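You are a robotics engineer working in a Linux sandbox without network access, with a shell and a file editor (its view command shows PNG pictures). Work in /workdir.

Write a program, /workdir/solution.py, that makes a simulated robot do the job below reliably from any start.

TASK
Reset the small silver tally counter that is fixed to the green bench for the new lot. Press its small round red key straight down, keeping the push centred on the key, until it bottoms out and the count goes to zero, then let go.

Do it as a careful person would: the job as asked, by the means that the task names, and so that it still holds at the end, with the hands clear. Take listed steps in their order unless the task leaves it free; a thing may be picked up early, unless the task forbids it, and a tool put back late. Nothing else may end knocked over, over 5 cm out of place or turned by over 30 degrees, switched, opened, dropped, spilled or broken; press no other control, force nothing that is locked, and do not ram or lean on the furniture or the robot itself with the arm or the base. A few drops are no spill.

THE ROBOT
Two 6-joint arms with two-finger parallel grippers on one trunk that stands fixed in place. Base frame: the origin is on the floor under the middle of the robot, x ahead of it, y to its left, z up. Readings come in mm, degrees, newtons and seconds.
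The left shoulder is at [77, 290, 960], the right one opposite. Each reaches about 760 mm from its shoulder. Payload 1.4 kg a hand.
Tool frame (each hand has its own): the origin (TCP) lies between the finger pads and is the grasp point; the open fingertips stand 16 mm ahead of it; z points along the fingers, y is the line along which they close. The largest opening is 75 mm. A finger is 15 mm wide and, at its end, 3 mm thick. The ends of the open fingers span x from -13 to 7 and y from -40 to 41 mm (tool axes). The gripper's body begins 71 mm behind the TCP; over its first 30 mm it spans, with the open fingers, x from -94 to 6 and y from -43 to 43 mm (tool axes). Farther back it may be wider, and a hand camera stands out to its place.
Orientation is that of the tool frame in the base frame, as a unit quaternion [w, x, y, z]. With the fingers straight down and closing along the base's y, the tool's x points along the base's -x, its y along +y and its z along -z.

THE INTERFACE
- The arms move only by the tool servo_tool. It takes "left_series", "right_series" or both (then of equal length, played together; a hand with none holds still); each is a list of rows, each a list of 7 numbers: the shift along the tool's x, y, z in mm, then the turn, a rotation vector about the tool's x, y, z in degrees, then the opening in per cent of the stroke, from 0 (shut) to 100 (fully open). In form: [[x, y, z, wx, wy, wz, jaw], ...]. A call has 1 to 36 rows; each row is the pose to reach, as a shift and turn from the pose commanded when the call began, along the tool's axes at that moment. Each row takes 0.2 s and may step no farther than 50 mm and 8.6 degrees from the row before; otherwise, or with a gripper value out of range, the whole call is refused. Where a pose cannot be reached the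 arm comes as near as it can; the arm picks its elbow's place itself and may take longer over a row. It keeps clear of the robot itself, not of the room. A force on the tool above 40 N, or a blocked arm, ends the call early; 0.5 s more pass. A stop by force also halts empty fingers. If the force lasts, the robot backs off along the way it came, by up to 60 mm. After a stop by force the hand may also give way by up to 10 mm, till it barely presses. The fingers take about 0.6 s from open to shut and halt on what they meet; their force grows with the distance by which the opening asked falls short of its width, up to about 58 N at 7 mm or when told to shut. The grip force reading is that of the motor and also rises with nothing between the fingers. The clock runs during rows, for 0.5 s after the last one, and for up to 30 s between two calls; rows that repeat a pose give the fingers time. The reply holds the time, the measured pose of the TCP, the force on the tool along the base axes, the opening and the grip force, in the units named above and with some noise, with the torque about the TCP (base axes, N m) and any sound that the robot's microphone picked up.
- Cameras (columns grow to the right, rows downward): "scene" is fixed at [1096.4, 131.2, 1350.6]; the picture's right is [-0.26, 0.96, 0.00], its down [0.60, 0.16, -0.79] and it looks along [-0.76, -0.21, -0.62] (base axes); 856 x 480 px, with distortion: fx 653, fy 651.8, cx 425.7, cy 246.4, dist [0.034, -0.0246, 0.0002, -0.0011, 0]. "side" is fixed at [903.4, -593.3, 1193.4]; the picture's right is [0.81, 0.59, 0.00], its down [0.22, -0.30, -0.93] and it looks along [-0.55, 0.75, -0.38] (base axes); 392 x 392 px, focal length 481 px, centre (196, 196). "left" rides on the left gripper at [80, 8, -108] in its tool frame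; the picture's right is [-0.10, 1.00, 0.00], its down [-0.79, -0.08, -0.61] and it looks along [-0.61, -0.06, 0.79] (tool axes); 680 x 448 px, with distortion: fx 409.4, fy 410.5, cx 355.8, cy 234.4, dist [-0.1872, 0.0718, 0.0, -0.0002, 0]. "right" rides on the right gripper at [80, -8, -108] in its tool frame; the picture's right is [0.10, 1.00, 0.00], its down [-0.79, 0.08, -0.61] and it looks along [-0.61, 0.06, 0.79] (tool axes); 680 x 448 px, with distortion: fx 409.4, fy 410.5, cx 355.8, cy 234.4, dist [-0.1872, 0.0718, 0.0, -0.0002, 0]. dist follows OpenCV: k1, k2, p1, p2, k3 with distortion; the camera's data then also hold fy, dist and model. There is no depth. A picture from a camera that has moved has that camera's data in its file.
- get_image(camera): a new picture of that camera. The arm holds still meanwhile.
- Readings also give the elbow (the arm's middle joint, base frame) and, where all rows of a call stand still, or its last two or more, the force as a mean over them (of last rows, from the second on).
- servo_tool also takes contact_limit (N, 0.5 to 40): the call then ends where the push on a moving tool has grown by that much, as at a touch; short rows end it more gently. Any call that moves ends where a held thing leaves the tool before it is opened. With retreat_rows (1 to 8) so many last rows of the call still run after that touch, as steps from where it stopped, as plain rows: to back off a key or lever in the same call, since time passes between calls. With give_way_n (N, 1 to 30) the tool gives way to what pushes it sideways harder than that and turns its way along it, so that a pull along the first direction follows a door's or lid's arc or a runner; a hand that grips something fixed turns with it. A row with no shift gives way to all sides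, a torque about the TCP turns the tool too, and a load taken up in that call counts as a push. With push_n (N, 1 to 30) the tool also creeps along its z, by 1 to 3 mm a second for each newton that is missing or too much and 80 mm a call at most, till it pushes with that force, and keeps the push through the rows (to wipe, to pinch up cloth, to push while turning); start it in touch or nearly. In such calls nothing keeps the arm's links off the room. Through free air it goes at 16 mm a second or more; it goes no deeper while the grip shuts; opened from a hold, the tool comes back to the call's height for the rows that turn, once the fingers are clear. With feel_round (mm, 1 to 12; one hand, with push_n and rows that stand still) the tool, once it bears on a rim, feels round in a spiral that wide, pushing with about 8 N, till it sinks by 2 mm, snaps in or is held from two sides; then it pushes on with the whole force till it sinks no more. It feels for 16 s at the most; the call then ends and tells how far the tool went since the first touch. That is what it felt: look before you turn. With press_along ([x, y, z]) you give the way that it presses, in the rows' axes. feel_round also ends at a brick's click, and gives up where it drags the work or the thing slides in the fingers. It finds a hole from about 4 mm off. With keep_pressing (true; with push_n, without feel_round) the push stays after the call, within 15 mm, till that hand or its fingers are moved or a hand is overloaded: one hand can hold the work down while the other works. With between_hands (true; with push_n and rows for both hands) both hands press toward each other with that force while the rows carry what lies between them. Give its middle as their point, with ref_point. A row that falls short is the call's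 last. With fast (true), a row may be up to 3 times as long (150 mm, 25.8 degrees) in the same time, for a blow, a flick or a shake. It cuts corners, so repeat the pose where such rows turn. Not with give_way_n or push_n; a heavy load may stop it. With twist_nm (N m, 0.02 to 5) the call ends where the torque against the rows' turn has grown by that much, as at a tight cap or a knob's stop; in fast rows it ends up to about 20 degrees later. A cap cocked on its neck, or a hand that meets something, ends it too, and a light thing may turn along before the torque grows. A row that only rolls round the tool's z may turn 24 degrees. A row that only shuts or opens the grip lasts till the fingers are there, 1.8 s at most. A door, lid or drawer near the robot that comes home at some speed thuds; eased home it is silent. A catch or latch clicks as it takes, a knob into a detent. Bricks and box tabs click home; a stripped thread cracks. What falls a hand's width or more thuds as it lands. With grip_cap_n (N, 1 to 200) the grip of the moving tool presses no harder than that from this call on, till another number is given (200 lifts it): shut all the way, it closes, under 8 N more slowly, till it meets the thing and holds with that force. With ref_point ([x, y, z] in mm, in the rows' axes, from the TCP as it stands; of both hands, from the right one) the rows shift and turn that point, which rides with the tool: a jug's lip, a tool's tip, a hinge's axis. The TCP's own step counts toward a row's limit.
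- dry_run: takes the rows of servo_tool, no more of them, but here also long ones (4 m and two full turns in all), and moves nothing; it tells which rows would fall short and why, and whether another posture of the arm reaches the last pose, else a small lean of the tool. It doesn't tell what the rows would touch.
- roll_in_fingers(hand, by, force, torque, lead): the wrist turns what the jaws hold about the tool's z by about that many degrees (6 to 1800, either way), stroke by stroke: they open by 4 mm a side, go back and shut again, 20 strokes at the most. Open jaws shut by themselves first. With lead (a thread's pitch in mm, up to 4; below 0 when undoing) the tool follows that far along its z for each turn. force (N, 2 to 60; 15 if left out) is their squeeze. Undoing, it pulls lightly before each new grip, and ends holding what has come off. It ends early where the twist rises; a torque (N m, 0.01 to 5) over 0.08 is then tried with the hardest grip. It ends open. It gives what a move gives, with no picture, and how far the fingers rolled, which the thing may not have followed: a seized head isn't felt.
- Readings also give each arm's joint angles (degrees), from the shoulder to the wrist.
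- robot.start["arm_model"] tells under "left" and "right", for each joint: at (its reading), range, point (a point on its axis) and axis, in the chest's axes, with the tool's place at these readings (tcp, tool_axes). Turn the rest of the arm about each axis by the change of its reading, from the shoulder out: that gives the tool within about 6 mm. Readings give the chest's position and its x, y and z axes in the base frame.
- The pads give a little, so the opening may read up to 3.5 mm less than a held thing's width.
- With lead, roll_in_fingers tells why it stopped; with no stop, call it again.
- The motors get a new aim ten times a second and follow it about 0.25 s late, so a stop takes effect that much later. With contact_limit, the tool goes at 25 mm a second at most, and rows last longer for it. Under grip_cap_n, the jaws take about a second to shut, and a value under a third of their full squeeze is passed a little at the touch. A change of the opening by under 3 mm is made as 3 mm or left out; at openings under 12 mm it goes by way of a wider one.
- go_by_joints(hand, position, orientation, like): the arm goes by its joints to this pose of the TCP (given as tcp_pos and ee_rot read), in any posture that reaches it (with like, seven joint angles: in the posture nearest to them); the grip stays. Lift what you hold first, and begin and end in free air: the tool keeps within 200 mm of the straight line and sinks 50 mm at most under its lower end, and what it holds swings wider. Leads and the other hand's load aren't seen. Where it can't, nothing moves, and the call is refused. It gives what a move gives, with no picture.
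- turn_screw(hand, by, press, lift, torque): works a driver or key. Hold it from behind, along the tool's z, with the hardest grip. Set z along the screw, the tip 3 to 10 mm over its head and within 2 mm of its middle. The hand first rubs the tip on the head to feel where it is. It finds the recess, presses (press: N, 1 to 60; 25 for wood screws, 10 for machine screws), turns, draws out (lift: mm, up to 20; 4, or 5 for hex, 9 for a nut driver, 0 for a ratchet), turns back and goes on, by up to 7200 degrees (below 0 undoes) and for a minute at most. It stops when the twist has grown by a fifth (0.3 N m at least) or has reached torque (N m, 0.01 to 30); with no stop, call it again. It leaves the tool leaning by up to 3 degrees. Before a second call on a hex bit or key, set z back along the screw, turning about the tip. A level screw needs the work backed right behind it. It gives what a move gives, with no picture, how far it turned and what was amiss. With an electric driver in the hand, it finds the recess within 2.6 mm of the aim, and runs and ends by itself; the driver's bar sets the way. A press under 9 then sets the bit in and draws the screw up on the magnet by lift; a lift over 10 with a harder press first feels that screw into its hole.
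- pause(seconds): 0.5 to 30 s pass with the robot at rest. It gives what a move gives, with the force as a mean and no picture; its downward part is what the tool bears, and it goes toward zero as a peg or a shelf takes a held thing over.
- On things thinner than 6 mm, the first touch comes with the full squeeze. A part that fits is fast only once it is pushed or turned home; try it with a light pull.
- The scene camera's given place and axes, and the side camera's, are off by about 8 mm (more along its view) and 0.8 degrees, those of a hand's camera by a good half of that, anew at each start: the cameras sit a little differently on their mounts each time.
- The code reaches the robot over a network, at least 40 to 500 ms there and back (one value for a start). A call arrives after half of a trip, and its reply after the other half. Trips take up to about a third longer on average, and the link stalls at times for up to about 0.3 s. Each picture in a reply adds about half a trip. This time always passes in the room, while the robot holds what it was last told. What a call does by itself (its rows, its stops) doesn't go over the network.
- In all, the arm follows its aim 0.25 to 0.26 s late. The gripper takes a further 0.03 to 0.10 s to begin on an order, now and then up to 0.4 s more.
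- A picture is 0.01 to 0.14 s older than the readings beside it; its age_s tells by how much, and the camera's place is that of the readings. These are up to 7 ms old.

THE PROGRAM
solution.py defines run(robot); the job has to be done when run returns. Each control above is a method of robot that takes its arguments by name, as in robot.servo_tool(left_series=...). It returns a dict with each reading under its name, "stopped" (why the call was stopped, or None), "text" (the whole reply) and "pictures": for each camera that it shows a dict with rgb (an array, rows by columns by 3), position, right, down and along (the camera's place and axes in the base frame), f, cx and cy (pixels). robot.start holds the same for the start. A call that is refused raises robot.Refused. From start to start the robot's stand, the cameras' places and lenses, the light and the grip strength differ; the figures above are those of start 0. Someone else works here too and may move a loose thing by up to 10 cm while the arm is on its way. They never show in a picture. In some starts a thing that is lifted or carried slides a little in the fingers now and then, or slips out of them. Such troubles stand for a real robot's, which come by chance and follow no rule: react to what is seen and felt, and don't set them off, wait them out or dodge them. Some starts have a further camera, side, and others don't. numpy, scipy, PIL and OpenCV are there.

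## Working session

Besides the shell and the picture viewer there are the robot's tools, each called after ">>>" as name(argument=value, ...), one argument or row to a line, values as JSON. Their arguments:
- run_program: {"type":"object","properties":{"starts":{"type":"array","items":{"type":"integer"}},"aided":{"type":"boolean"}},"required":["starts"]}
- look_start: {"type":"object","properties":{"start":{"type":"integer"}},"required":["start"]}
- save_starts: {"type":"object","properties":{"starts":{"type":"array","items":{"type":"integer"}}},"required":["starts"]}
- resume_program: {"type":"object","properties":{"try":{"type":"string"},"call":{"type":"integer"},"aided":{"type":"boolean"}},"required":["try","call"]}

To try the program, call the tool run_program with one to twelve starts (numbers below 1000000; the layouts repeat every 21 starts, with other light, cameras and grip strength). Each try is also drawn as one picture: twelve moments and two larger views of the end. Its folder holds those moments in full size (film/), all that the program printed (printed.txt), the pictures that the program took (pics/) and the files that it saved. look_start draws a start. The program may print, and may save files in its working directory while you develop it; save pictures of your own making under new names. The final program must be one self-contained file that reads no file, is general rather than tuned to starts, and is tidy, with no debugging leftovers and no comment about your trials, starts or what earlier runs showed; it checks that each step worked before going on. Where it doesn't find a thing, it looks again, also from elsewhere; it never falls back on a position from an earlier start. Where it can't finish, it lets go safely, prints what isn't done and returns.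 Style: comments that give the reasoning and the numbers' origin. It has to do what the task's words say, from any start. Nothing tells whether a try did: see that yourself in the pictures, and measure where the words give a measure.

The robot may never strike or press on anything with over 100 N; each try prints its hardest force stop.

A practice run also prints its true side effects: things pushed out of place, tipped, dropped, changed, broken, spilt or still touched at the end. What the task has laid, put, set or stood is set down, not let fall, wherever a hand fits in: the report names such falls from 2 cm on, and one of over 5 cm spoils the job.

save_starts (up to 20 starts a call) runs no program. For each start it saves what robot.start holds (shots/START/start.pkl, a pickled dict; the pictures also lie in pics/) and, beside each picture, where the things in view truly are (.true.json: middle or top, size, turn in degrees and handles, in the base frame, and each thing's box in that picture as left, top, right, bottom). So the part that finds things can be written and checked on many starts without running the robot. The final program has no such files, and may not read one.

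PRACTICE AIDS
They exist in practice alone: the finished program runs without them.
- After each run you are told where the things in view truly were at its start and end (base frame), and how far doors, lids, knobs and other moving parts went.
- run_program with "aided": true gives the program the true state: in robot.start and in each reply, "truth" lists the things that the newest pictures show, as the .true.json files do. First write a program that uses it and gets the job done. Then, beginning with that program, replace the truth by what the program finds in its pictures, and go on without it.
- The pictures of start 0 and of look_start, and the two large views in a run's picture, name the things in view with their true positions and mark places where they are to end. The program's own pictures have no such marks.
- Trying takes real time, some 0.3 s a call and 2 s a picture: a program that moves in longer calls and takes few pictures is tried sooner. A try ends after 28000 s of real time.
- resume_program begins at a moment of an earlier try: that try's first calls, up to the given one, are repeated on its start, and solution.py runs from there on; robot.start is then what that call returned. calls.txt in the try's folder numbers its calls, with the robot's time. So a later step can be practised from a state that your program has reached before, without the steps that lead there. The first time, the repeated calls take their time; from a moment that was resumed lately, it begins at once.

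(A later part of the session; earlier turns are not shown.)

View /workdir/dev/z.png

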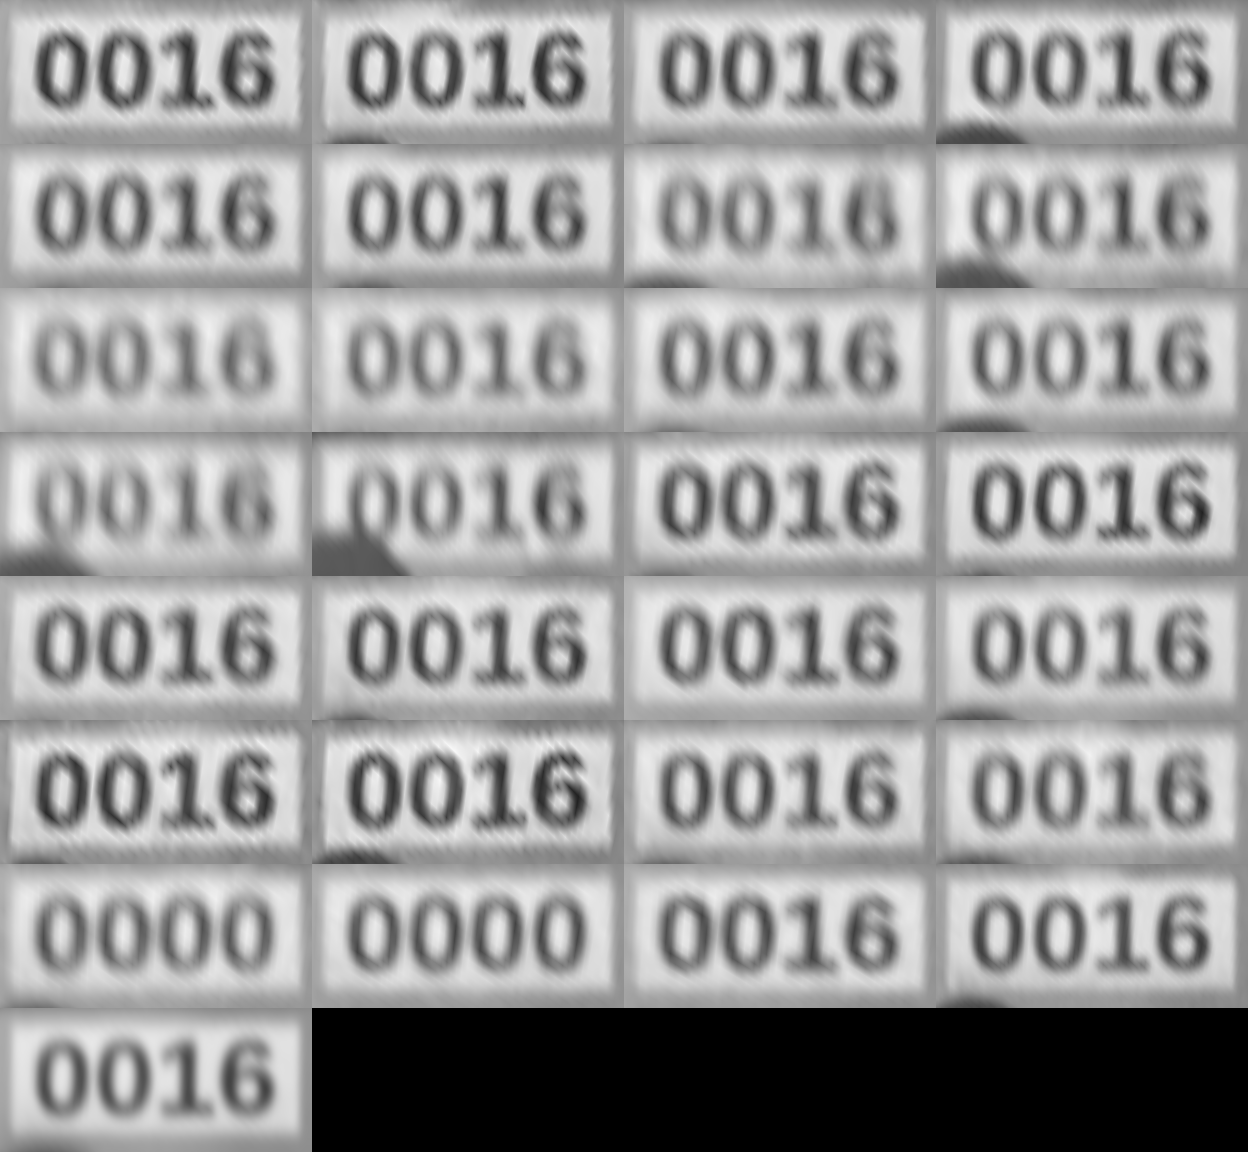

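```bash
cd /workdir && ls . src dev runs && cat src/a_head.py src/b_vision.py
```

```text
.:
__pycache__
dev
pics
runs
shots
solution.py
src
start0

dev:
an7.py
calib2.py
calib_counter.py
calib_finger.py
common.py
devlib.py
exp1.py
exp2.py
fitk.py
geo.py
kin.py
lib.py
mk.sh
obs.py
plot.py
post.py
prof.py
replay.py
sheet.py
sheet_a.png
sheet_b.png
sheet_c.png
stiff.py
t1.py
test_find.py
test_finger.py
test_scene.py
v2.png
v5.png
view.py
z.png
zf.png
zoom.py
zoom_right.png
zoom_scene.png
zoom_side.png

runs:
003_start4
004_start1
005_start1
006_start2
006_start5
007_start2
008_start2
009_start2
010_start2
011_start1
011_start2
012_start10
012_start11
012_start12
012_start13
012_start14
012_start15
012_start3
012_start4
012_start6
012_start7
012_start8
012_start9

src:
a_head.py
b_vision.py
c_finger.py
d_arm.py
e_job.py
"""Reset the tally counter: press its red key straight down until it bottoms out, then let go.

The key lies near the end of the right arm's reach, so the hand comes in slanted and presses
with the lower edge of its shut fingertips.  The motors' readings are centimetres off and the
key is 11 mm wide, so the fingertip is steered by the hand's camera, which sees both of them.
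Lengths are in mm, angles in degrees, forces in N.
"""
from dataclasses import dataclass

import cv2
import numpy as np
from scipy.ndimage import gaussian_filter, gaussian_filter1d, map_coordinates
from scipy.optimize import least_squares
from scipy.spatial.transform import Rotation

UP = np.array([0.0, 0.0, 1.0])


class Unfinished(Exception):
    """The job can't go on from here; the message says why."""


def rotation(vector):
    return Rotation.from_rotvec(vector, degrees=True).as_matrix()


def turn_of(matrix):
    return Rotation.from_matrix(matrix).as_rotvec(degrees=True)


def unit(v):
    return v / np.linalg.norm(v, axis=-1, keepdims=True)


# ---------------------------------------------------------------------------------- pictures

class View:
    """One picture with its camera.  `axes` and `place` take camera to base coordinates."""

    def __init__(self, picture):
        self.rgb = np.asarray(picture["rgb"], np.float32)
        self.axes = Rotation.from_matrix(
            np.c_[picture["right"], picture["down"], picture["along"]]).as_matrix()
        self.place = np.array(picture["position"], float)
        self.focal = np.array([picture["f"], picture.get("fy", picture["f"])], float)
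        self.centre = np.array([picture["cx"], picture["cy"]], float)
        self.dist = np.array(picture.get("dist", np.zeros(5)), float)
        self.smooth = gaussian_filter(self.rgb, (0.6, 0.6, 0))
        r, g, b = np.moveaxis(self.smooth, 2, 0)
        # One channel for each part, in which that part is brighter than what surrounds it.
        self.red = r - (g + b) / 2
        self.dark = -(r + g + b) / 3
        self.pale_green = -0.5 * self.dark + g - (r + b) / 2

    def project(self, points):
        x, y = points[..., 0] / points[..., 2], points[..., 1] / points[..., 2]
        k1, k2, p1, p2, k3 = self.dist
        r2 = x * x + y * y
        k = 1 + r2 * (k1 + r2 * (k2 + r2 * k3))
        bent = np.stack([x * k + 2 * p1 * x * y + p2 * (r2 + 2 * x * x),
                         y * k + 2 * p2 * x * y + p1 * (r2 + 2 * y * y)], -1)
        return bent * self.focal + self.centre

    def ray(self, pixel):
        normal = ((np.asarray(pixel, float) - self.centre) / self.focal).reshape(1, 1, 2)
        return unit(np.r_[cv2.undistortPoints(normal, np.eye(3), self.dist)[0, 0], 1.0])

    def holds(self, pixels, margin):
        size = np.array(self.rgb.shape[1::-1])
        return np.all((pixels >= margin) & (pixels <= size - 1 - margin), -1)


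def sample(channel, pixels):
    return map_coordinates(channel, [pixels[..., 1], pixels[..., 0]], order=1, mode="nearest")


def step_across(channel, pixels, normals, reach):
    """How much brighter the channel is just inside an outline than just outside it."""
    return sample(channel, pixels - reach * normals) - sample(channel, pixels + reach * normals)


def find_edges(channel, pixels, normals, reach):
    """The steepest fall along each outward normal, to a fraction of a pixel, and its slope."""
    step = 0.25
    along = np.arange(-reach - 1, reach + 1.01, step)
    profiles = sample(channel, pixels[:, None] + along[:, None] * normals[:, None])
    fall = -gaussian_filter1d(profiles, 2, order=1, mode="nearest") / step
    before, here, after = fall[:, :-2], fall[:, 1:-1], fall[:, 2:]
    peaks = np.where((here >= before) & (here > after), here, 0)
    best = np.argmax(peaks * np.exp(-0.5 * (along[1:-1] / reach) ** 2), 1)
    a, b, c, slope = (m[np.arange(len(best)), best] for m in (before, here, after, peaks))
    between = np.clip(0.5 * (a - c) / np.minimum(a - 2 * b + c, -1e-6), -1, 1)
    return pixels + (along[best + 1] + between * step)[:, None] * normals, slope


def outline(view, cloud, axes, origin, spacing=1.5):
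    """Evenly spaced points on a convex body's outline: in the body, in the picture, normals."""
    pixels = view.project(cloud @ axes.T + origin)
    first = cv2.convexHull(pixels.astype(np.float32), returnPoints=False)[:, 0]
    second = np.roll(first, -1)
    sides = pixels[second] - pixels[first]
    ends = np.cumsum(np.linalg.norm(sides, axis=1))
    at = np.linspace(0, ends[-1], max(16, int(ends[-1] / spacing)) + 2)[1:-1]
    k = np.searchsorted(ends, at)
    share = (1 - (ends[k] - at) / np.linalg.norm(sides[k], axis=1))[:, None]
    points = cloud[first[k]] * (1 - share) + cloud[second[k]] * share
    seen = pixels[first[k]] + share * sides[k]
    normals = unit(sides[k, ::-1] * [1, -1])
    normals *= np.sign(np.sum(normals * (seen - pixels[first].mean(0)), 1))[:, None]
    return points, seen, normals


def covered(pixels, shape, margin):
    shape = cv2.convexHull(shape.astype(np.float32))
    return np.array([cv2.pointPolygonTest(shape, (float(u), float(v)), True) > -margin
                     for u, v in pixels])


# ----------------------------------------------------------------------------------- counter
# The counter's own frame: the origin is the middle of the red key's top at rest, x points to
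# the display, y to the black count key, z up.  The sizes were measured in close pictures.

KEY_GAP = 24.7
RED_RADIUS, BLACK_RADIUS, KEY_FILLET = 5.62, 8.73, 1.33
KEY_HEIGHT = 8.7
KEY_STROKE = 5.0
DISPLAY_X, DISPLAY_Y, DISPLAY_Z = (24.17, 38.48), (-4.32, 31.49), -9.2


def key_cloud(y, radius, top):
    angles = np.linspace(0, 2 * np.pi, 48, endpoint=False)
    rings = [(radius, -KEY_HEIGHT)] + [
        (radius - KEY_FILLET * (1 - np.cos(a)), top - KEY_FILLET * (1 - np.sin(a)))
        for a in np.radians([0, 30, 60, 90])]
    return np.vstack([np.c_[r * np.cos(angles), y + r * np.sin(angles), np.full(48, z)]
                      for r, z in rings])


RED_KEY = key_cloud(0.0, RED_RADIUS, 0.0)
BLACK_KEY = key_cloud(KEY_GAP, BLACK_RADIUS, -0.25)
DISPLAY = np.array([[x, y, DISPLAY_Z] for x in DISPLAY_X for y in DISPLAY_Y])
RED_MIDDLE = -KEY_HEIGHT / 2 * UP


@dataclass
class Sighting:
    """The counter's frame in a view's camera coordinates, and how well the outlines agreed."""
    view: View
    axes: np.ndarray
    origin: np.ndarray
    sunk: float = 0.0
    agreement: tuple = (0.0, 0.0, 0.0)          # share of the outline: red, black, display

    def in_base(self):
        return self.view.axes @ self.axes, self.view.place + self.view.axes @ self.origin

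    def pixels(self, points):
        return self.view.project(points @ self.axes.T + self.origin)

    def elevation(self):
        return np.degrees(np.arcsin(-unit(self.origin) @ self.axes[:, 2]))


def red_spots(view):
    """Middle and area of each compact patch that is red, not orange or brown."""
    r, g, b = np.moveaxis(view.smooth, 2, 0)
    mask = (r - g > 25) & (r > 1.35 * g) & (g - b < 0.4 * (r - g)) & (b - g < 0.6 * (r - g))
    count, labels, stats, _ = cv2.connectedComponentsWithStats(mask.astype(np.uint8))
    spots = []
    for k in range(1, count):
        if not 10 <= stats[k, cv2.CC_STAT_AREA] <= 6000:
            continue
        rows, columns = np.nonzero(labels == k)
        redness = view.red[rows, columns]
        # The key tints the shiny case around it; half of its own redness leaves that out.
        core = np.c_[columns, rows][redness > 0.5 * np.percentile(redness, 90)]
        if len(core) < 8:
            continue
        short, long = np.sqrt(np.abs(np.linalg.eigvalsh(np.cov(core.T))))
        if long < 2.2 * short and len(core) > 0.7 * 4 * np.pi * short * long:
            spots.append((core.mean(0), len(core)))
    return spots


def darkness_inside(view, pixels, normals, reach):
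    """From -1 to 1: how clearly an outline has a dark body inside it, whatever the light."""
    inside = -sample(view.dark, pixels - reach * normals)
    outside = -sample(view.dark, pixels + reach * normals)
    return np.clip((outside - inside) / (outside + inside + 20) / 0.2, -1, 1).mean(-1)


def pair_with_black_key(view, spot, axes, distance):
    """Hold the red key on its spot; try turns about the vertical and distances for the black."""
    ray = view.ray(spot)
    scales = np.geomspace(0.8, 1.25, 19)
    turned = axes @ rotation(np.outer(np.arange(0, 360, 4.0), UP))
    middles = distance * np.multiply.outer(scales, ray)[:, None] + KEY_GAP * turned[:, :, 1]
    # The black key's outline hardly changes its shape over so short a way: shift one copy.
    _, shape, normals = outline(view, BLACK_KEY - [0, KEY_GAP, 0] - RED_MIDDLE, axes, ray * distance)
    pixels = view.project(middles)[:, :, None] + (shape - spot) / scales[:, None, None, None]
    scores = darkness_inside(view, pixels, normals, max(1.2, 0.06 * np.ptp(shape[:, 0])))
    i, j = np.unravel_index(np.argmax(scores), scores.shape)
    return scores[i, j], turned[j], ray * distance * scales[i] - turned[j] @ RED_MIDDLE


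def poses_by_display(view, axes, origin):
    """Leans and turns about the red key at which the display's edges fit, the best first.

    A hand's readings may be 10 degrees off, which moves the display by more than the fine fit
    can take in.  Leans about the line of sight are made up for by the black key's place.
    """
    middle = origin + axes @ RED_MIDDLE
    spot = view.project(middle)
    wanted = view.project(middle + KEY_GAP * axes[:, 1]) - spot
    tried = []
    for swing in np.arange(-15, 15.1, 2.5):
        swung = rotation(swing * axes[:, 2]) @ axes
        now = view.project(middle + KEY_GAP * swung[:, 1]) - spot
        twist = np.degrees(np.arctan2(now[0] * wanted[1] - now[1] * wanted[0], now @ wanted))
        if abs(twist) > 13:
            continue
        swung = rotation(twist * unit(middle)) @ swung
        moved = middle * np.linalg.norm(now) / np.linalg.norm(wanted)
        for lean in np.arange(-13, 13.1, 1.0):
            leant = swung @ rotation([0, lean, 0])
            place = moved - leant @ RED_MIDDLE
            _, pixels, normals = outline(view, DISPLAY, leant, place)
            score = np.clip(step_across(view.pale_green, pixels, normals, 1.2), -12, 12).mean()
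            tried.append((score, leant, place))
    poses = []
    for _, leant, place in sorted(tried, key=lambda t: -t[0]):
        if all(np.linalg.norm(turn_of(leant.T @ other)) > 5 for other, _ in poses):
            poses.append((leant, place))
            if len(poses) == 4:
                break
    return poses


def settle_on_keys(view, axes, origin):
    """Try small shifts, distances and travels of the red key; gives the best origin and travel."""
    steps = np.arange(-8.0, 8.1)
    shifts = np.stack(np.meshgrid(steps, steps), -1).reshape(-1, 1, 2)
    scales, travels = np.geomspace(0.9, 1.11, 15), np.arange(0, KEY_STROKE + 0.1, 0.5)
    spot = view.project(origin)
    _, pixels, normals = outline(view, BLACK_KEY, axes, origin)
    black = np.array([darkness_inside(view, spot + (pixels - spot) / scale + shifts, normals, 1.2)
                      for scale in scales])
    outlines = [outline(view, key_cloud(0.0, RED_RADIUS, -travel), axes, origin) for travel in travels]
    red = np.array([np.clip(step_across(view.red, pixels + shifts, normals, 1.2) / 40, -1, 1).mean(-1)
                    for _, pixels, normals in outlines])
    best = np.argmax(black.max(0) + red.max(0))
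    distance = np.linalg.norm(origin) * scales[np.argmax(black[:, best])]
    return view.ray(spot + shifts[best, 0]) * distance, travels[np.argmax(red[:, best])]


def fit_counter(view, axes, origin, trust, sunk=None, finger=None):
    """Fit the outlines of both keys and of the display to the picture's edges.

    `trust` is how far (degrees) the given axes may be off.  With `sunk`, a first guess, the
    red key's travel is fitted too.  `finger` is the outline of a fingertip that hides edges.
    """
    def pose(x):
        return axes @ rotation(x[:3]), origin + x[3:6]

    # Unknowns: turn, shift, the key's travel, and how much blur swells each of three outlines.
    x = np.zeros(10)
    x[6] = sunk or 0.0
    for reach in (4.0, 3.0, 2.0, 1.5):
        sunk_before = float(np.clip(x[6], 0, KEY_HEIGHT - 2))
        clouds = (key_cloud(0.0, RED_RADIUS, -sunk_before), BLACK_KEY, DISPLAY)
        in_front = [] if finger is None else [finger]
        matches = []
        for cloud, channel in zip(clouds, (view.red, view.dark, view.pale_green)):
            points, pixels, normals = outline(view, cloud, *pose(x))
            free = view.holds(pixels, 3)
            for shape in in_front:
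                free &= ~covered(pixels, shape, 3)
            if cloud is DISPLAY and Sighting(view, *pose(x)).elevation() < 14:
                free[:] = False                     # seen edge on, it is a mere line
            in_front.append(pixels)
            edges, slope = find_edges(channel, pixels[free], normals[free], reach)
            matches.append((points[free], edges, normals[free], np.clip(slope / 12, 0, 1)))

        def gaps(x):
            turned, place = pose(x)
            result = []
            for part, (points, edges, normals, _) in enumerate(matches):
                if part == 0:
                    rides = np.clip((points[:, 2] + KEY_HEIGHT) / (KEY_HEIGHT - sunk_before - KEY_FILLET), 0, 1)
                    points = points - np.outer(rides * (x[6] - sunk_before), UP)
                pixels = view.project(points @ turned.T + place)
                result.append(np.sum((pixels - edges) * normals, 1) + x[7 + part])
            return result

        def misfit(x):
            tolerance = reach / 5
            soft = [m[3] * np.sign(g) * np.sqrt(np.log1p((g / tolerance) ** 2)) * tolerance
                    for g, m in zip(gaps(x), matches)]
            # Neighbouring edge points share their errors, so a prior's sigma counts as 0.7 px.
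            return np.concatenate(soft + [0.7 * x[:3] / trust, x[3:6] / 100,
                                          [x[6] * (10 if sunk is None else 0.01)], 3 * x[7:]])

        x = least_squares(misfit, x, method="lm", max_nfev=150).x
    agreement = tuple(float(np.mean((np.abs(g) < 0.8) & (m[3] > 0.2))) if len(g) >= 8 else 0.0
                      for g, m in zip(gaps(x), matches))
    return Sighting(view, *pose(x), float(x[6]), agreement)


def counter_candidates(view):
    """Red spots with a larger dark key at the right distance beside them, the best first."""
    found = []
    for spot, area in red_spots(view):
        ray = view.ray(spot)
        level = view.axes.T
        _, shape, _ = outline(view, RED_KEY - RED_MIDDLE, level, ray * 300)
        distance = 300 * np.sqrt(cv2.contourArea(shape.astype(np.float32)) / area)
        score, axes, origin = pair_with_black_key(view, spot, level, distance)
        if score > 0.45:
            found.append((score, Sighting(view, axes, origin)))
    return [sighting for _, sighting in sorted(found, key=lambda f: -f[0])]


def find_counter(view):
    """The counter anywhere in a hand's picture, borne out by both keys and the display."""
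    for rough in counter_candidates(view)[:3]:
        fits = [fit_counter(view, *pose, trust=6)
                for pose in poses_by_display(view, rough.axes, rough.origin)]
        best = max(fits, key=lambda fit: sum(fit.agreement), default=None)
        if best and min(best.agreement) > 0.72:
            return best
    return None


def follow_counter(view, axes, key, finger):
    """The counter in a close picture, near the pose (base frame) that was last seen."""
    axes, origin = view.axes.T @ axes, view.axes.T @ (key - view.place)
    middle = origin + axes @ RED_MIDDLE
    expected = view.project(middle)
    size = 2 * RED_RADIUS * view.focal[0] / middle[2]
    spots = [s for s, area in red_spots(view)
             if np.linalg.norm(s - expected) < 3 * size and 0.15 < area / size ** 2 < 2]
    if spots:
        spot = min(spots, key=lambda s: np.linalg.norm(s - expected))
        origin = origin + view.ray(spot) * np.linalg.norm(middle) - middle
    origin, sunk = settle_on_keys(view, axes, origin)
    sighting = fit_counter(view, axes, origin, 1.0, sunk, finger)
    red, black, _ = sighting.agreement
    return sighting if red > 0.65 and black > 0.6 else None
```

```bash
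cd /workdir && cat src/c_finger.py src/d_arm.py src/e_job.py
```

```text
# --------------------------------------------------------------------------------- fingertip
# Tool frame.  The fingers end 16 mm ahead of the TCP (given); the rest was measured in pictures.

TIP_X, TIP_Z = 3.5, 16.0            # the fingers' foremost corner on the camera's side
TIP_THICKNESS, TIP_TAPER = 2.7, 0.17
PAD = 1.1                           # of that thickness; the pads vanish in a full squeeze


def finger_edges(opening):
    """Points on the outer flanks and the ends of both fingertips, and the way outward."""
    back = np.linspace(1.5, 16, 14)
    y = np.r_[TIP_THICKNESS + TIP_TAPER * back, np.linspace(PAD + 0.2, TIP_THICKNESS - 0.6, 3)]
    z = TIP_Z - np.r_[back, np.zeros(3)]
    one = np.c_[np.full(17, TIP_X), opening / 2 + y, z]
    outward = np.array([[0, 1, TIP_TAPER]] * 14 + [[0, 0, 1]] * 3)
    mirror = np.array([1, -1, 1])
    return np.vstack([one, one * mirror]), np.vstack([outward, outward * mirror])


@dataclass
class Fingers:
    """The tool frame in the hand camera's coordinates."""
    axes: np.ndarray
    origin: np.ndarray

    def edges(self, view, opening):
        points, outward = finger_edges(opening)
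        along = np.cross(outward, [1, 0, 0])
        pixels, ahead, outside = (view.project(p @ self.axes.T + self.origin)
                                  for p in (points, points + 0.1 * along, points + 0.1 * outward))
        normals = unit((ahead - pixels)[:, ::-1] * [1, -1])
        return pixels, normals * np.sign(np.sum(normals * (outside - pixels), 1))[:, None]

    def shape(self, view):
        """Points that span the shut fingertips in the picture."""
        return self.edges(view, -2 * PAD)[0]

    def lowest_corner(self, up):
        """The corner of the shut fingertips that touches a level surface first."""
        half = TIP_THICKNESS - PAD - KEY_FILLET / 3
        return self.axes @ [TIP_X, -half * np.sign(up @ self.axes[:, 1]), TIP_Z] + self.origin


def fit_fingers(shots, given):
    """Find how the camera truly sits, from (view, opening) pairs; None if the edges disagree.

    The known openings give the fingertips' distance, which one picture alone would not.
    """
    # Three times the mount's stated error, which is about 5 mm and larger along the view.
    across, along = np.arange(-12, 12.1, 0.75), np.arange(-24, 24.1, 1.5)
    shifts = np.stack(np.meshgrid(across, across, along), -1).reshape(-1, 3)
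    scores = np.zeros(len(shifts))
    for view, opening in shots:
        light = np.log(15 - view.dark)
        slopes = np.stack([gaussian_filter(light, 1.5, order=o) for o in ((0, 1), (1, 0))], -1)
        points = finger_edges(opening)[0] @ given.axes.T + given.origin
        pixels = np.round(view.project(points + shifts[:, None])).astype(int)
        rises = np.sum(slopes[pixels[..., 1], pixels[..., 0]] * given.edges(view, opening)[1], -1)
        scores += np.clip(rises, -0.08, 0.08).sum(1)

    def fingers(x):
        return Fingers(rotation(x[3:6]) @ given.axes, given.origin + x[:3])

    # Unknowns: shift, turn, how much blur swells the outline, and how far the shut pads give.
    x = np.r_[shifts[np.argmax(scores)], np.zeros(5)]
    for reach in (3.0, 2.0, 1.5):
        def outlines(x):
            return [fingers(x).edges(view, opening + x[7] * (opening < 0)) for view, opening in shots]

        found = [find_edges(view.dark, *o, reach) for (view, _), o in zip(shots, outlines(x))]
        edges, slopes = (np.concatenate(part) for part in zip(*found))

        def gaps(x):
            pixels, normals = (np.concatenate(part) for part in zip(*outlines(x)))
            return np.sum((pixels - edges) * normals, 1) + x[6]

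        x = least_squares(lambda x: np.r_[gaps(x) * np.clip(slopes / 10, 0, 1), x[3:6], 2 * x[6], x[7]],
                          x, loss="soft_l1", f_scale=0.3).x
    agreement = np.mean((np.abs(gaps(x)) < 0.6) & (slopes > 2))
    DEBUG('fingers', x, agreement)
    return fingers(x) if agreement > 0.65 else None


# --------------------------------------------------------------------------------------- arm

BASE, SHOULDER, ELBOW, PITCH, YAW, ROLL = range(6)
REAL_JOINTS = [0, 1, 3, 4, 5, 6]        # the third of the seven readings is a dummy
TIP = np.array([TIP_X, 0.0, TIP_Z])

# The elbow is straight at 14 degrees.  Under 40, a millimetre of reach swings it so far that
# the hand hops up and down.
LEAST_ELBOW = 40.0
# Rolled by 45 degrees, the hand's camera clears the bench and the gripper's body what stands to
# the right, and the camera sees the two keys side by side.
WORK_ROLL = 45.0
WORK_SLOPE = 48.0                       # of the fingers, where the reach allows so much

# Measured on this type of arm: how far a command must lead before friction lets the joint move,
# and each motor's stiffness in N m per radian.
SLACK = np.array([0.3, 1.1, 0.9, 0.55, 0.35, 0.35])
STIFFNESS = np.array([80.0, 80.0, 80.0, 10.0, 10.0, 10.0])


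class Arm:
    """The right arm, commanded joint by joint through its kinematic model."""

    def __init__(self, robot):
        self.robot = robot
        start = robot.start
        model = start["arm_model"]["right"]
        chest, chest_axes = np.array(start["chest position"]), np.array(start["chest axes"]).T
        self.rest = np.array(model["at"])[REAL_JOINTS]
        self.points = np.array(model["point"])[REAL_JOINTS] @ chest_axes.T + chest
        self.axes = unit(np.array(model["axis"])[REAL_JOINTS] @ chest_axes.T)
        self.tool_axes = Rotation.from_matrix(chest_axes @ np.array(model["tool_axes"]).T).as_matrix()
        self.tcp = chest_axes @ model["tcp"] + chest
        self.command = self.rest.copy()
        self.jaw = 100.0
        self.read(start)

    def read(self, reply):
        self.reply = reply
        self.angles = np.array(reply["right_joint angles"], float)[REAL_JOINTS]

    def look(self):
        return View(self.robot.get_image(camera="right")["pictures"]["right"])

    def pose(self, angles):
        """The tool's axes and the TCP at these joint angles."""
        axes, tcp = self.tool_axes, self.tcp
        turns = rotation(self.axes * (angles - self.rest)[:, None])
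        for turn, point in zip(turns[::-1], self.points[::-1]):
            axes, tcp = turn @ axes, turn @ (tcp - point) + point
        return axes, tcp

    def tip(self, angles):
        axes, tcp = self.pose(angles)
        return tcp + axes @ TIP

    def levers(self):
        """How far the fingertip moves for a degree of each joint, one column a joint."""
        here = self.tip(self.angles)
        return np.transpose([self.tip(self.angles + 0.01 * e) - here for e in np.eye(6)]) / 0.01

    def bearing(self, point):
        x, y, _ = point - self.points[BASE]
        return np.degrees(np.arctan2(y, x))

    def posture(self, target):
        """Joint angles that put the fingertip there, with the fingers as steep as they may be."""
        def angles(x):
            return np.r_[x, 90.0, WORK_ROLL]

        def misfit(x):
            slope = np.degrees(np.arcsin(-self.pose(angles(x))[0][2, 2]))
            return np.r_[self.tip(angles(x)) - target, 0.05 * (slope - WORK_SLOPE)]

        low = [-np.inf, -np.inf, LEAST_ELBOW, -np.inf]
        solved = least_squares(misfit, [self.bearing(target), 60, 60, 20], bounds=(low, np.inf))
        if np.linalg.norm(solved.fun[:3]) > 3:
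            raise Unfinished("the counter is out of the arm's reach")
        return angles(solved.x)

    def move(self, angles, speed=100.0, jaw=None):
        """Go to this joint command in one call, the fingertip at no more than `speed` mm/s."""
        way = angles - self.command
        length = np.linalg.norm(self.tip(angles) - self.tip(self.command))
        count = int(np.clip(np.ceil(max(length / (0.2 * speed), np.abs(way).max() / 5)), 1, 36))
        self.jaw = self.jaw if jaw is None else jaw
        axes, tcp = self.pose(self.command)
        poses = [self.pose(self.command + way * (k + 1) / count) for k in range(count)]
        rows = [[*map(float, axes.T @ (p - tcp)), *map(float, turn_of(axes.T @ a)), float(self.jaw)]
                for a, p in poses]
        self.read(self.robot.servo_tool(right_series=rows))
        self.command = np.array(angles, float)
        if self.reply["stopped"]:
            DEBUG('STOPPED', self.reply['text'])
            self.command = self.angles.copy()
        return not self.reply["stopped"]

    def step(self, change, speed=100.0):
        """Turn the joints by so much from where they are, taking up most of their slack."""
        way = np.sign(change) * (np.abs(change) > 0.12)
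        lead = self.command - self.angles
        lead = np.where(way != 0, way * np.maximum(way * lead, 0.6 * SLACK), lead)
        return self.move(self.angles + lead + change, speed)


# ------------------------------------------------------------------------------------- guide

class Guide:
    """Steers the shut fingertip in the counter's frame, with a new picture after each move."""

    def __init__(self, arm, fingers, sighting):
        self.arm, self.fingers, self.sighting = arm, fingers, sighting

    def offset(self):
        """Where the fingertip is, from the middle of the key's top at rest."""
        axes, origin = self.sighting.axes, self.sighting.origin
        return axes.T @ (self.fingers.lowest_corner(axes[:, 2]) - origin)

    def levers(self):
        return self.sighting.in_base()[0].T @ self.arm.levers()

    def observe(self):
        view = self.arm.look()
        sighting = follow_counter(view, *self.sighting.in_base(), self.fingers.shape(view))
        if sighting is None:
            raise Unfinished("the counter was lost from view")
        self.sighting = sighting
        DEBUG(self)

    def hover(self, behind, above):
        arm = self.arm
        axes, key = self.sighting.in_base()
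        ahead = unit(axes.T @ (key - arm.points[BASE]) * [1, 1, 0])
        target = arm.tip(arm.angles) + axes @ (above * UP - behind * ahead - self.offset())
        arm.step(arm.posture(target) - arm.angles)
        self.observe()

    def nudge(self, shift):
        joints = [SHOULDER, PITCH, YAW]
        change = np.zeros(6)
        change[joints] = np.linalg.solve(self.levers()[:, joints], shift)
        self.arm.step(change, 40)
        self.observe()

    def land(self, aim=np.zeros(3)):
        for _ in range(40):
            offset = self.offset() - aim
            sink = self.levers()[:, SHOULDER] / self.levers()[2, SHOULDER]
            miss = np.linalg.norm(offset - sink * (offset[2] - 1))
            if self.sighting.sunk > 0.3:
                return
            height = max(np.clip(5 * (miss - 1.0), -1, 18), offset[2] - max(4, 0.4 * offset[2]))
            self.nudge(0.8 * (sink * (height - 1) + UP - offset))
```

```bash
cd /workdir && cat dev/mk.sh dev/devlib.py dev/exp1.py dev/exp2.py dev/replay.py dev/view.py dev/lib.py
```

```text
cd /workdir; cat src/a_head.py src/b_vision.py src/c_finger.py src/d_arm.py src/e_job.py dev/devlib.py ${1:-dev/exp1.py} > solution.py; python3 -m py_compile solution.py
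import pickle
np.set_printoptions(precision=2,suppress=True,linewidth=200)
LOG=[];TAG=['']
def orient(yaw,pitch,roll):
    y,p=np.radians([yaw,pitch])
    z=np.array([np.cos(y)*np.cos(p),np.sin(y)*np.cos(p),-np.sin(p)])
    Y=np.array([-np.sin(y),np.cos(y),0]); X=np.cross(Y,z)
    return np.c_[X,Y,z]@rotation([0,0,roll])
def quatR(q): return Rotation.from_quat([q[1],q[2],q[3],q[0]]).as_matrix()
class Left:
    def __init__(s,robot):
        s.robot=robot;s.p=np.array(robot.start['left_tcp_pos']);s.R=quatR(robot.start['left_ee_rot'])
    def move(s,p,R):
        rv=turn_of(s.R.T@R);d=s.R.T@(p-s.p);n=int(max(1,np.ceil(np.linalg.norm(d)/30),np.ceil(np.linalg.norm(rv)/6)))
        s.robot.servo_tool(left_series=[[*map(float,d*k/n),*map(float,rv*k/n),100] for k in range(1,n+1)]);s.p,s.R=np.array(p,float),R
def travel(r):
    t=r.get('truth',[]);t=t['things'] if isinstance(t,dict) else t
    return [round(x['now'],2) for x in t if 'key' in x['name']]
def dev_look(A,cam='right',tag=None):
    r=A.robot.get_image(camera=cam);LOG.append(dict(tag=tag or sys._getframe(2).f_code.co_name,cam=cam,pic=r['pictures'][cam],r=A.reply,cmd=A.command.copy(),travel=travel(r)));return View(r['pictures'][cam])
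import sys
Arm.look=dev_look
def DEBUG(*a):
    if not isinstance(a[0],Guide): return print(*a)
    g=a[0];s=g.sighting;A=g.arm;F=g.fingers
    LOG[-1].update(s=(s.axes,s.origin,s.sunk),F=(F.axes,F.origin),off=g.offset())
    print(len(LOG)-1,LOG[-1]['tag'][:5],'off',g.offset(),'sunk %.2f'%s.sunk,LOG[-1]['travel'],'agr',np.array(s.agreement),'el %.0f'%s.elevation(),'rot',turn_of(s.in_base()[0]).round(1),'q',A.angles[1:5],'lead',(A.command-A.angles)[1:5],'Fz',A.reply['right_force'][2])
def run(robot):
    try: run2(robot)
    finally: pickle.dump(LOG,open('log.pkl','wb'))
def run2(robot):
    A=Arm(robot)
    rough=counter_candidates(View(robot.start['pictures']['scene']))[0].in_base()[1]
    A.move(np.array([A.bearing(rough),44,44,62,90,0]),200)
    shots=[]
    for jaw in (100,30,0):
        A.move(A.command,jaw=jaw);A.move(A.command)
        w=A.reply['right_grip_width'];shots.append((A.look(),w if jaw else -2*PAD))
    v=shots[0][0];a,p=A.pose(A.angles)
    F=fit_fingers(shots,Fingers(v.axes.T@a,v.axes.T@(p-v.place)))
    G=Guide(A,F,find_counter(v))
    for b,h in ((80,90),(40,52),(5,28)): G.hover(b,h)
    for dx,dy in [(0,0),(2,0),(4,0),(5.5,0),(7,0),(-3,0),(-5,0),(-6.5,0),(-8,0),(-10,0),(-1.5,-3),(-1.5,-5),(-1.5,-6.5),(-1.5,3),(-1.5,5),(-1.5,6.5)]:
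        aim=np.array([dx,dy,0.])
        for it in range(14):
            o=G.offset()-aim;sink=G.levers()[:,SHOULDER]/G.levers()[2,SHOULDER]
            miss=np.linalg.norm(o-sink*o[2])
            if G.sighting.sunk>.4 or o[2]<-5: break
            z=max(np.clip(5*(miss-1.4),-6,12),o[2]-5)
            G.nudge(.9*(sink*z-o))
        print('RESULT',aim[:2],G.offset(),G.sighting.sunk,'top at %.2f'%(G.offset()[2]+G.sighting.sunk))
        G.nudge(np.array([0,0,16.])-G.offset()*[0,0,1])
    G.hover(60,70)
def run(robot):
    try: run2(robot)
    finally: pickle.dump(LOG,open('log.pkl','wb'))
def run2(robot):
    A=Arm(robot)
    key=np.array([x['centre'] for x in robot.start['truth'] if x['name']=='zero key'][0],float)+[0,0,4]
    A.move(np.array([A.bearing(key),44,44,62,90,0]),200)
    for jaw in (100,30,0):
        A.move(A.command,jaw=jaw);A.move(A.command);v=A.look(tag='look')
    ah=unit((key-A.points[0])*[1,1,0])
    for b,h in ((110,95),(70,60)):
        c=[r.in_base()[1] for r in counter_candidates(v)];c=[p for p in c if np.linalg.norm(p-key)<80]
        if not c: print('no candidate');return
        key=c[0];print(key)
        A.step(A.posture(key+h*UP-b*ah)-A.angles);v=A.look(tag='hover')
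import sys;sys.path.insert(0,'/workdir/dev')
from lib import *
run=sys.argv[1];L=[e for e in pickle.load(open(f'runs/{run}/log.pkl','rb')) if e['cam']=='right'];F=Fingers(*[e['F'] for e in L if 'F' in e][0])
for i in range(5):
    t=time.time();s=find_counter(View(L[i]['pic']))
    if s: anchor=s;print(i,np.array(s.agreement),turn_of(s.in_base()[0]),s.in_base()[1],s.elevation(),time.time()-t)
ax,key=anchor.in_base();R=[]
for i in range(5,len(L)):
    e=L[i];v=View(e['pic']);t=time.time();s=follow_counter(v,ax,key,F.shape(v))
    if s is None: print(i,'LOST');continue
    key=s.in_base()[1]
    if s.agreement[2]>.85: ax=s.in_base()[0]
    o=s.axes.T@(F.lowest_corner(s.axes[:,2])-s.origin)
    if len(sys.argv)>2 or abs(s.sunk-e['travel'][0])>.25: print(i,o,'sunk %.2f'%s.sunk,e['travel'],np.array(s.agreement),turn_of(s.in_base()[0]),'%.0f %.2f'%(s.elevation(),time.time()-t))
import sys;sys.path.insert(0,'/workdir/dev')
from lib import *
L=pickle.load(open(f'runs/{sys.argv[1]}/log.pkl','rb'))
ims=[]
for i in map(int,sys.argv[2:]):
    e=L[i];im=e['pic']['rgb'][:,:,::-1].copy();cv2.putText(im,f"{i} {e['tag']} {e['travel']}",(5,20),0,.6,(0,255,255),2);ims.append(im)
print([(i,e['tag']) for i,e in enumerate(L)]);grid(ims,2)
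import pickle,json,sys,time
exec(''.join(open('/workdir/src/'+f).read() for f in ('a_head.py','b_vision.py','c_finger.py')))
np.set_printoptions(precision=2,suppress=True,linewidth=200)
def load(i): return pickle.load(open(f'/workdir/shots/{i}/start.pkl','rb'))
def truekey(i): return np.array([x['centre'] for x in json.load(open(f'/workdir/shots/{i}/pics/000_scene.true.json'))['things'] if x['name']=='zero key'][0])+[0,0,4]
def overlay(s,name='',size=300,span=70,extra=(),at=(12,12,-5)):
    v=s.view;c=s.pixels(np.array(at,float));k=size/(span*v.focal[0]/s.origin[2]);h=size/2
    im=cv2.warpAffine(v.rgb[:,:,::-1].astype(np.uint8),np.array([[k,0,h-k*c[0]],[0,k,h-k*c[1]]]),(size,size),flags=cv2.INTER_CUBIC)
    for P in (key_cloud(0,RED_RADIUS,-s.sunk),BLACK_KEY,DISPLAY):
        for p in outline(v,P,s.axes,s.origin)[1]: cv2.circle(im,tuple(np.round((p-c)*k+h).astype(int)),0,(0,255,255),-1)
    for p in extra: cv2.circle(im,tuple(np.round((p-c)*k+h).astype(int)),1,(255,255,0),-1)
    cv2.putText(im,name,(3,14),0,.45,(255,0,255),1);return im
def grid(ims,n,path='/workdir/dev/z.png'):
    ims=list(ims)
    while len(ims)%n: ims.append(np.zeros_like(ims[0]))
    cv2.imwrite(path,np.vstack([np.hstack(ims[k:k+n]) for k in range(0,len(ims),n)]))
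DEBUG=print
def quatR(q): return Rotation.from_quat([q[1],q[2],q[3],q[0]]).as_matrix()
```

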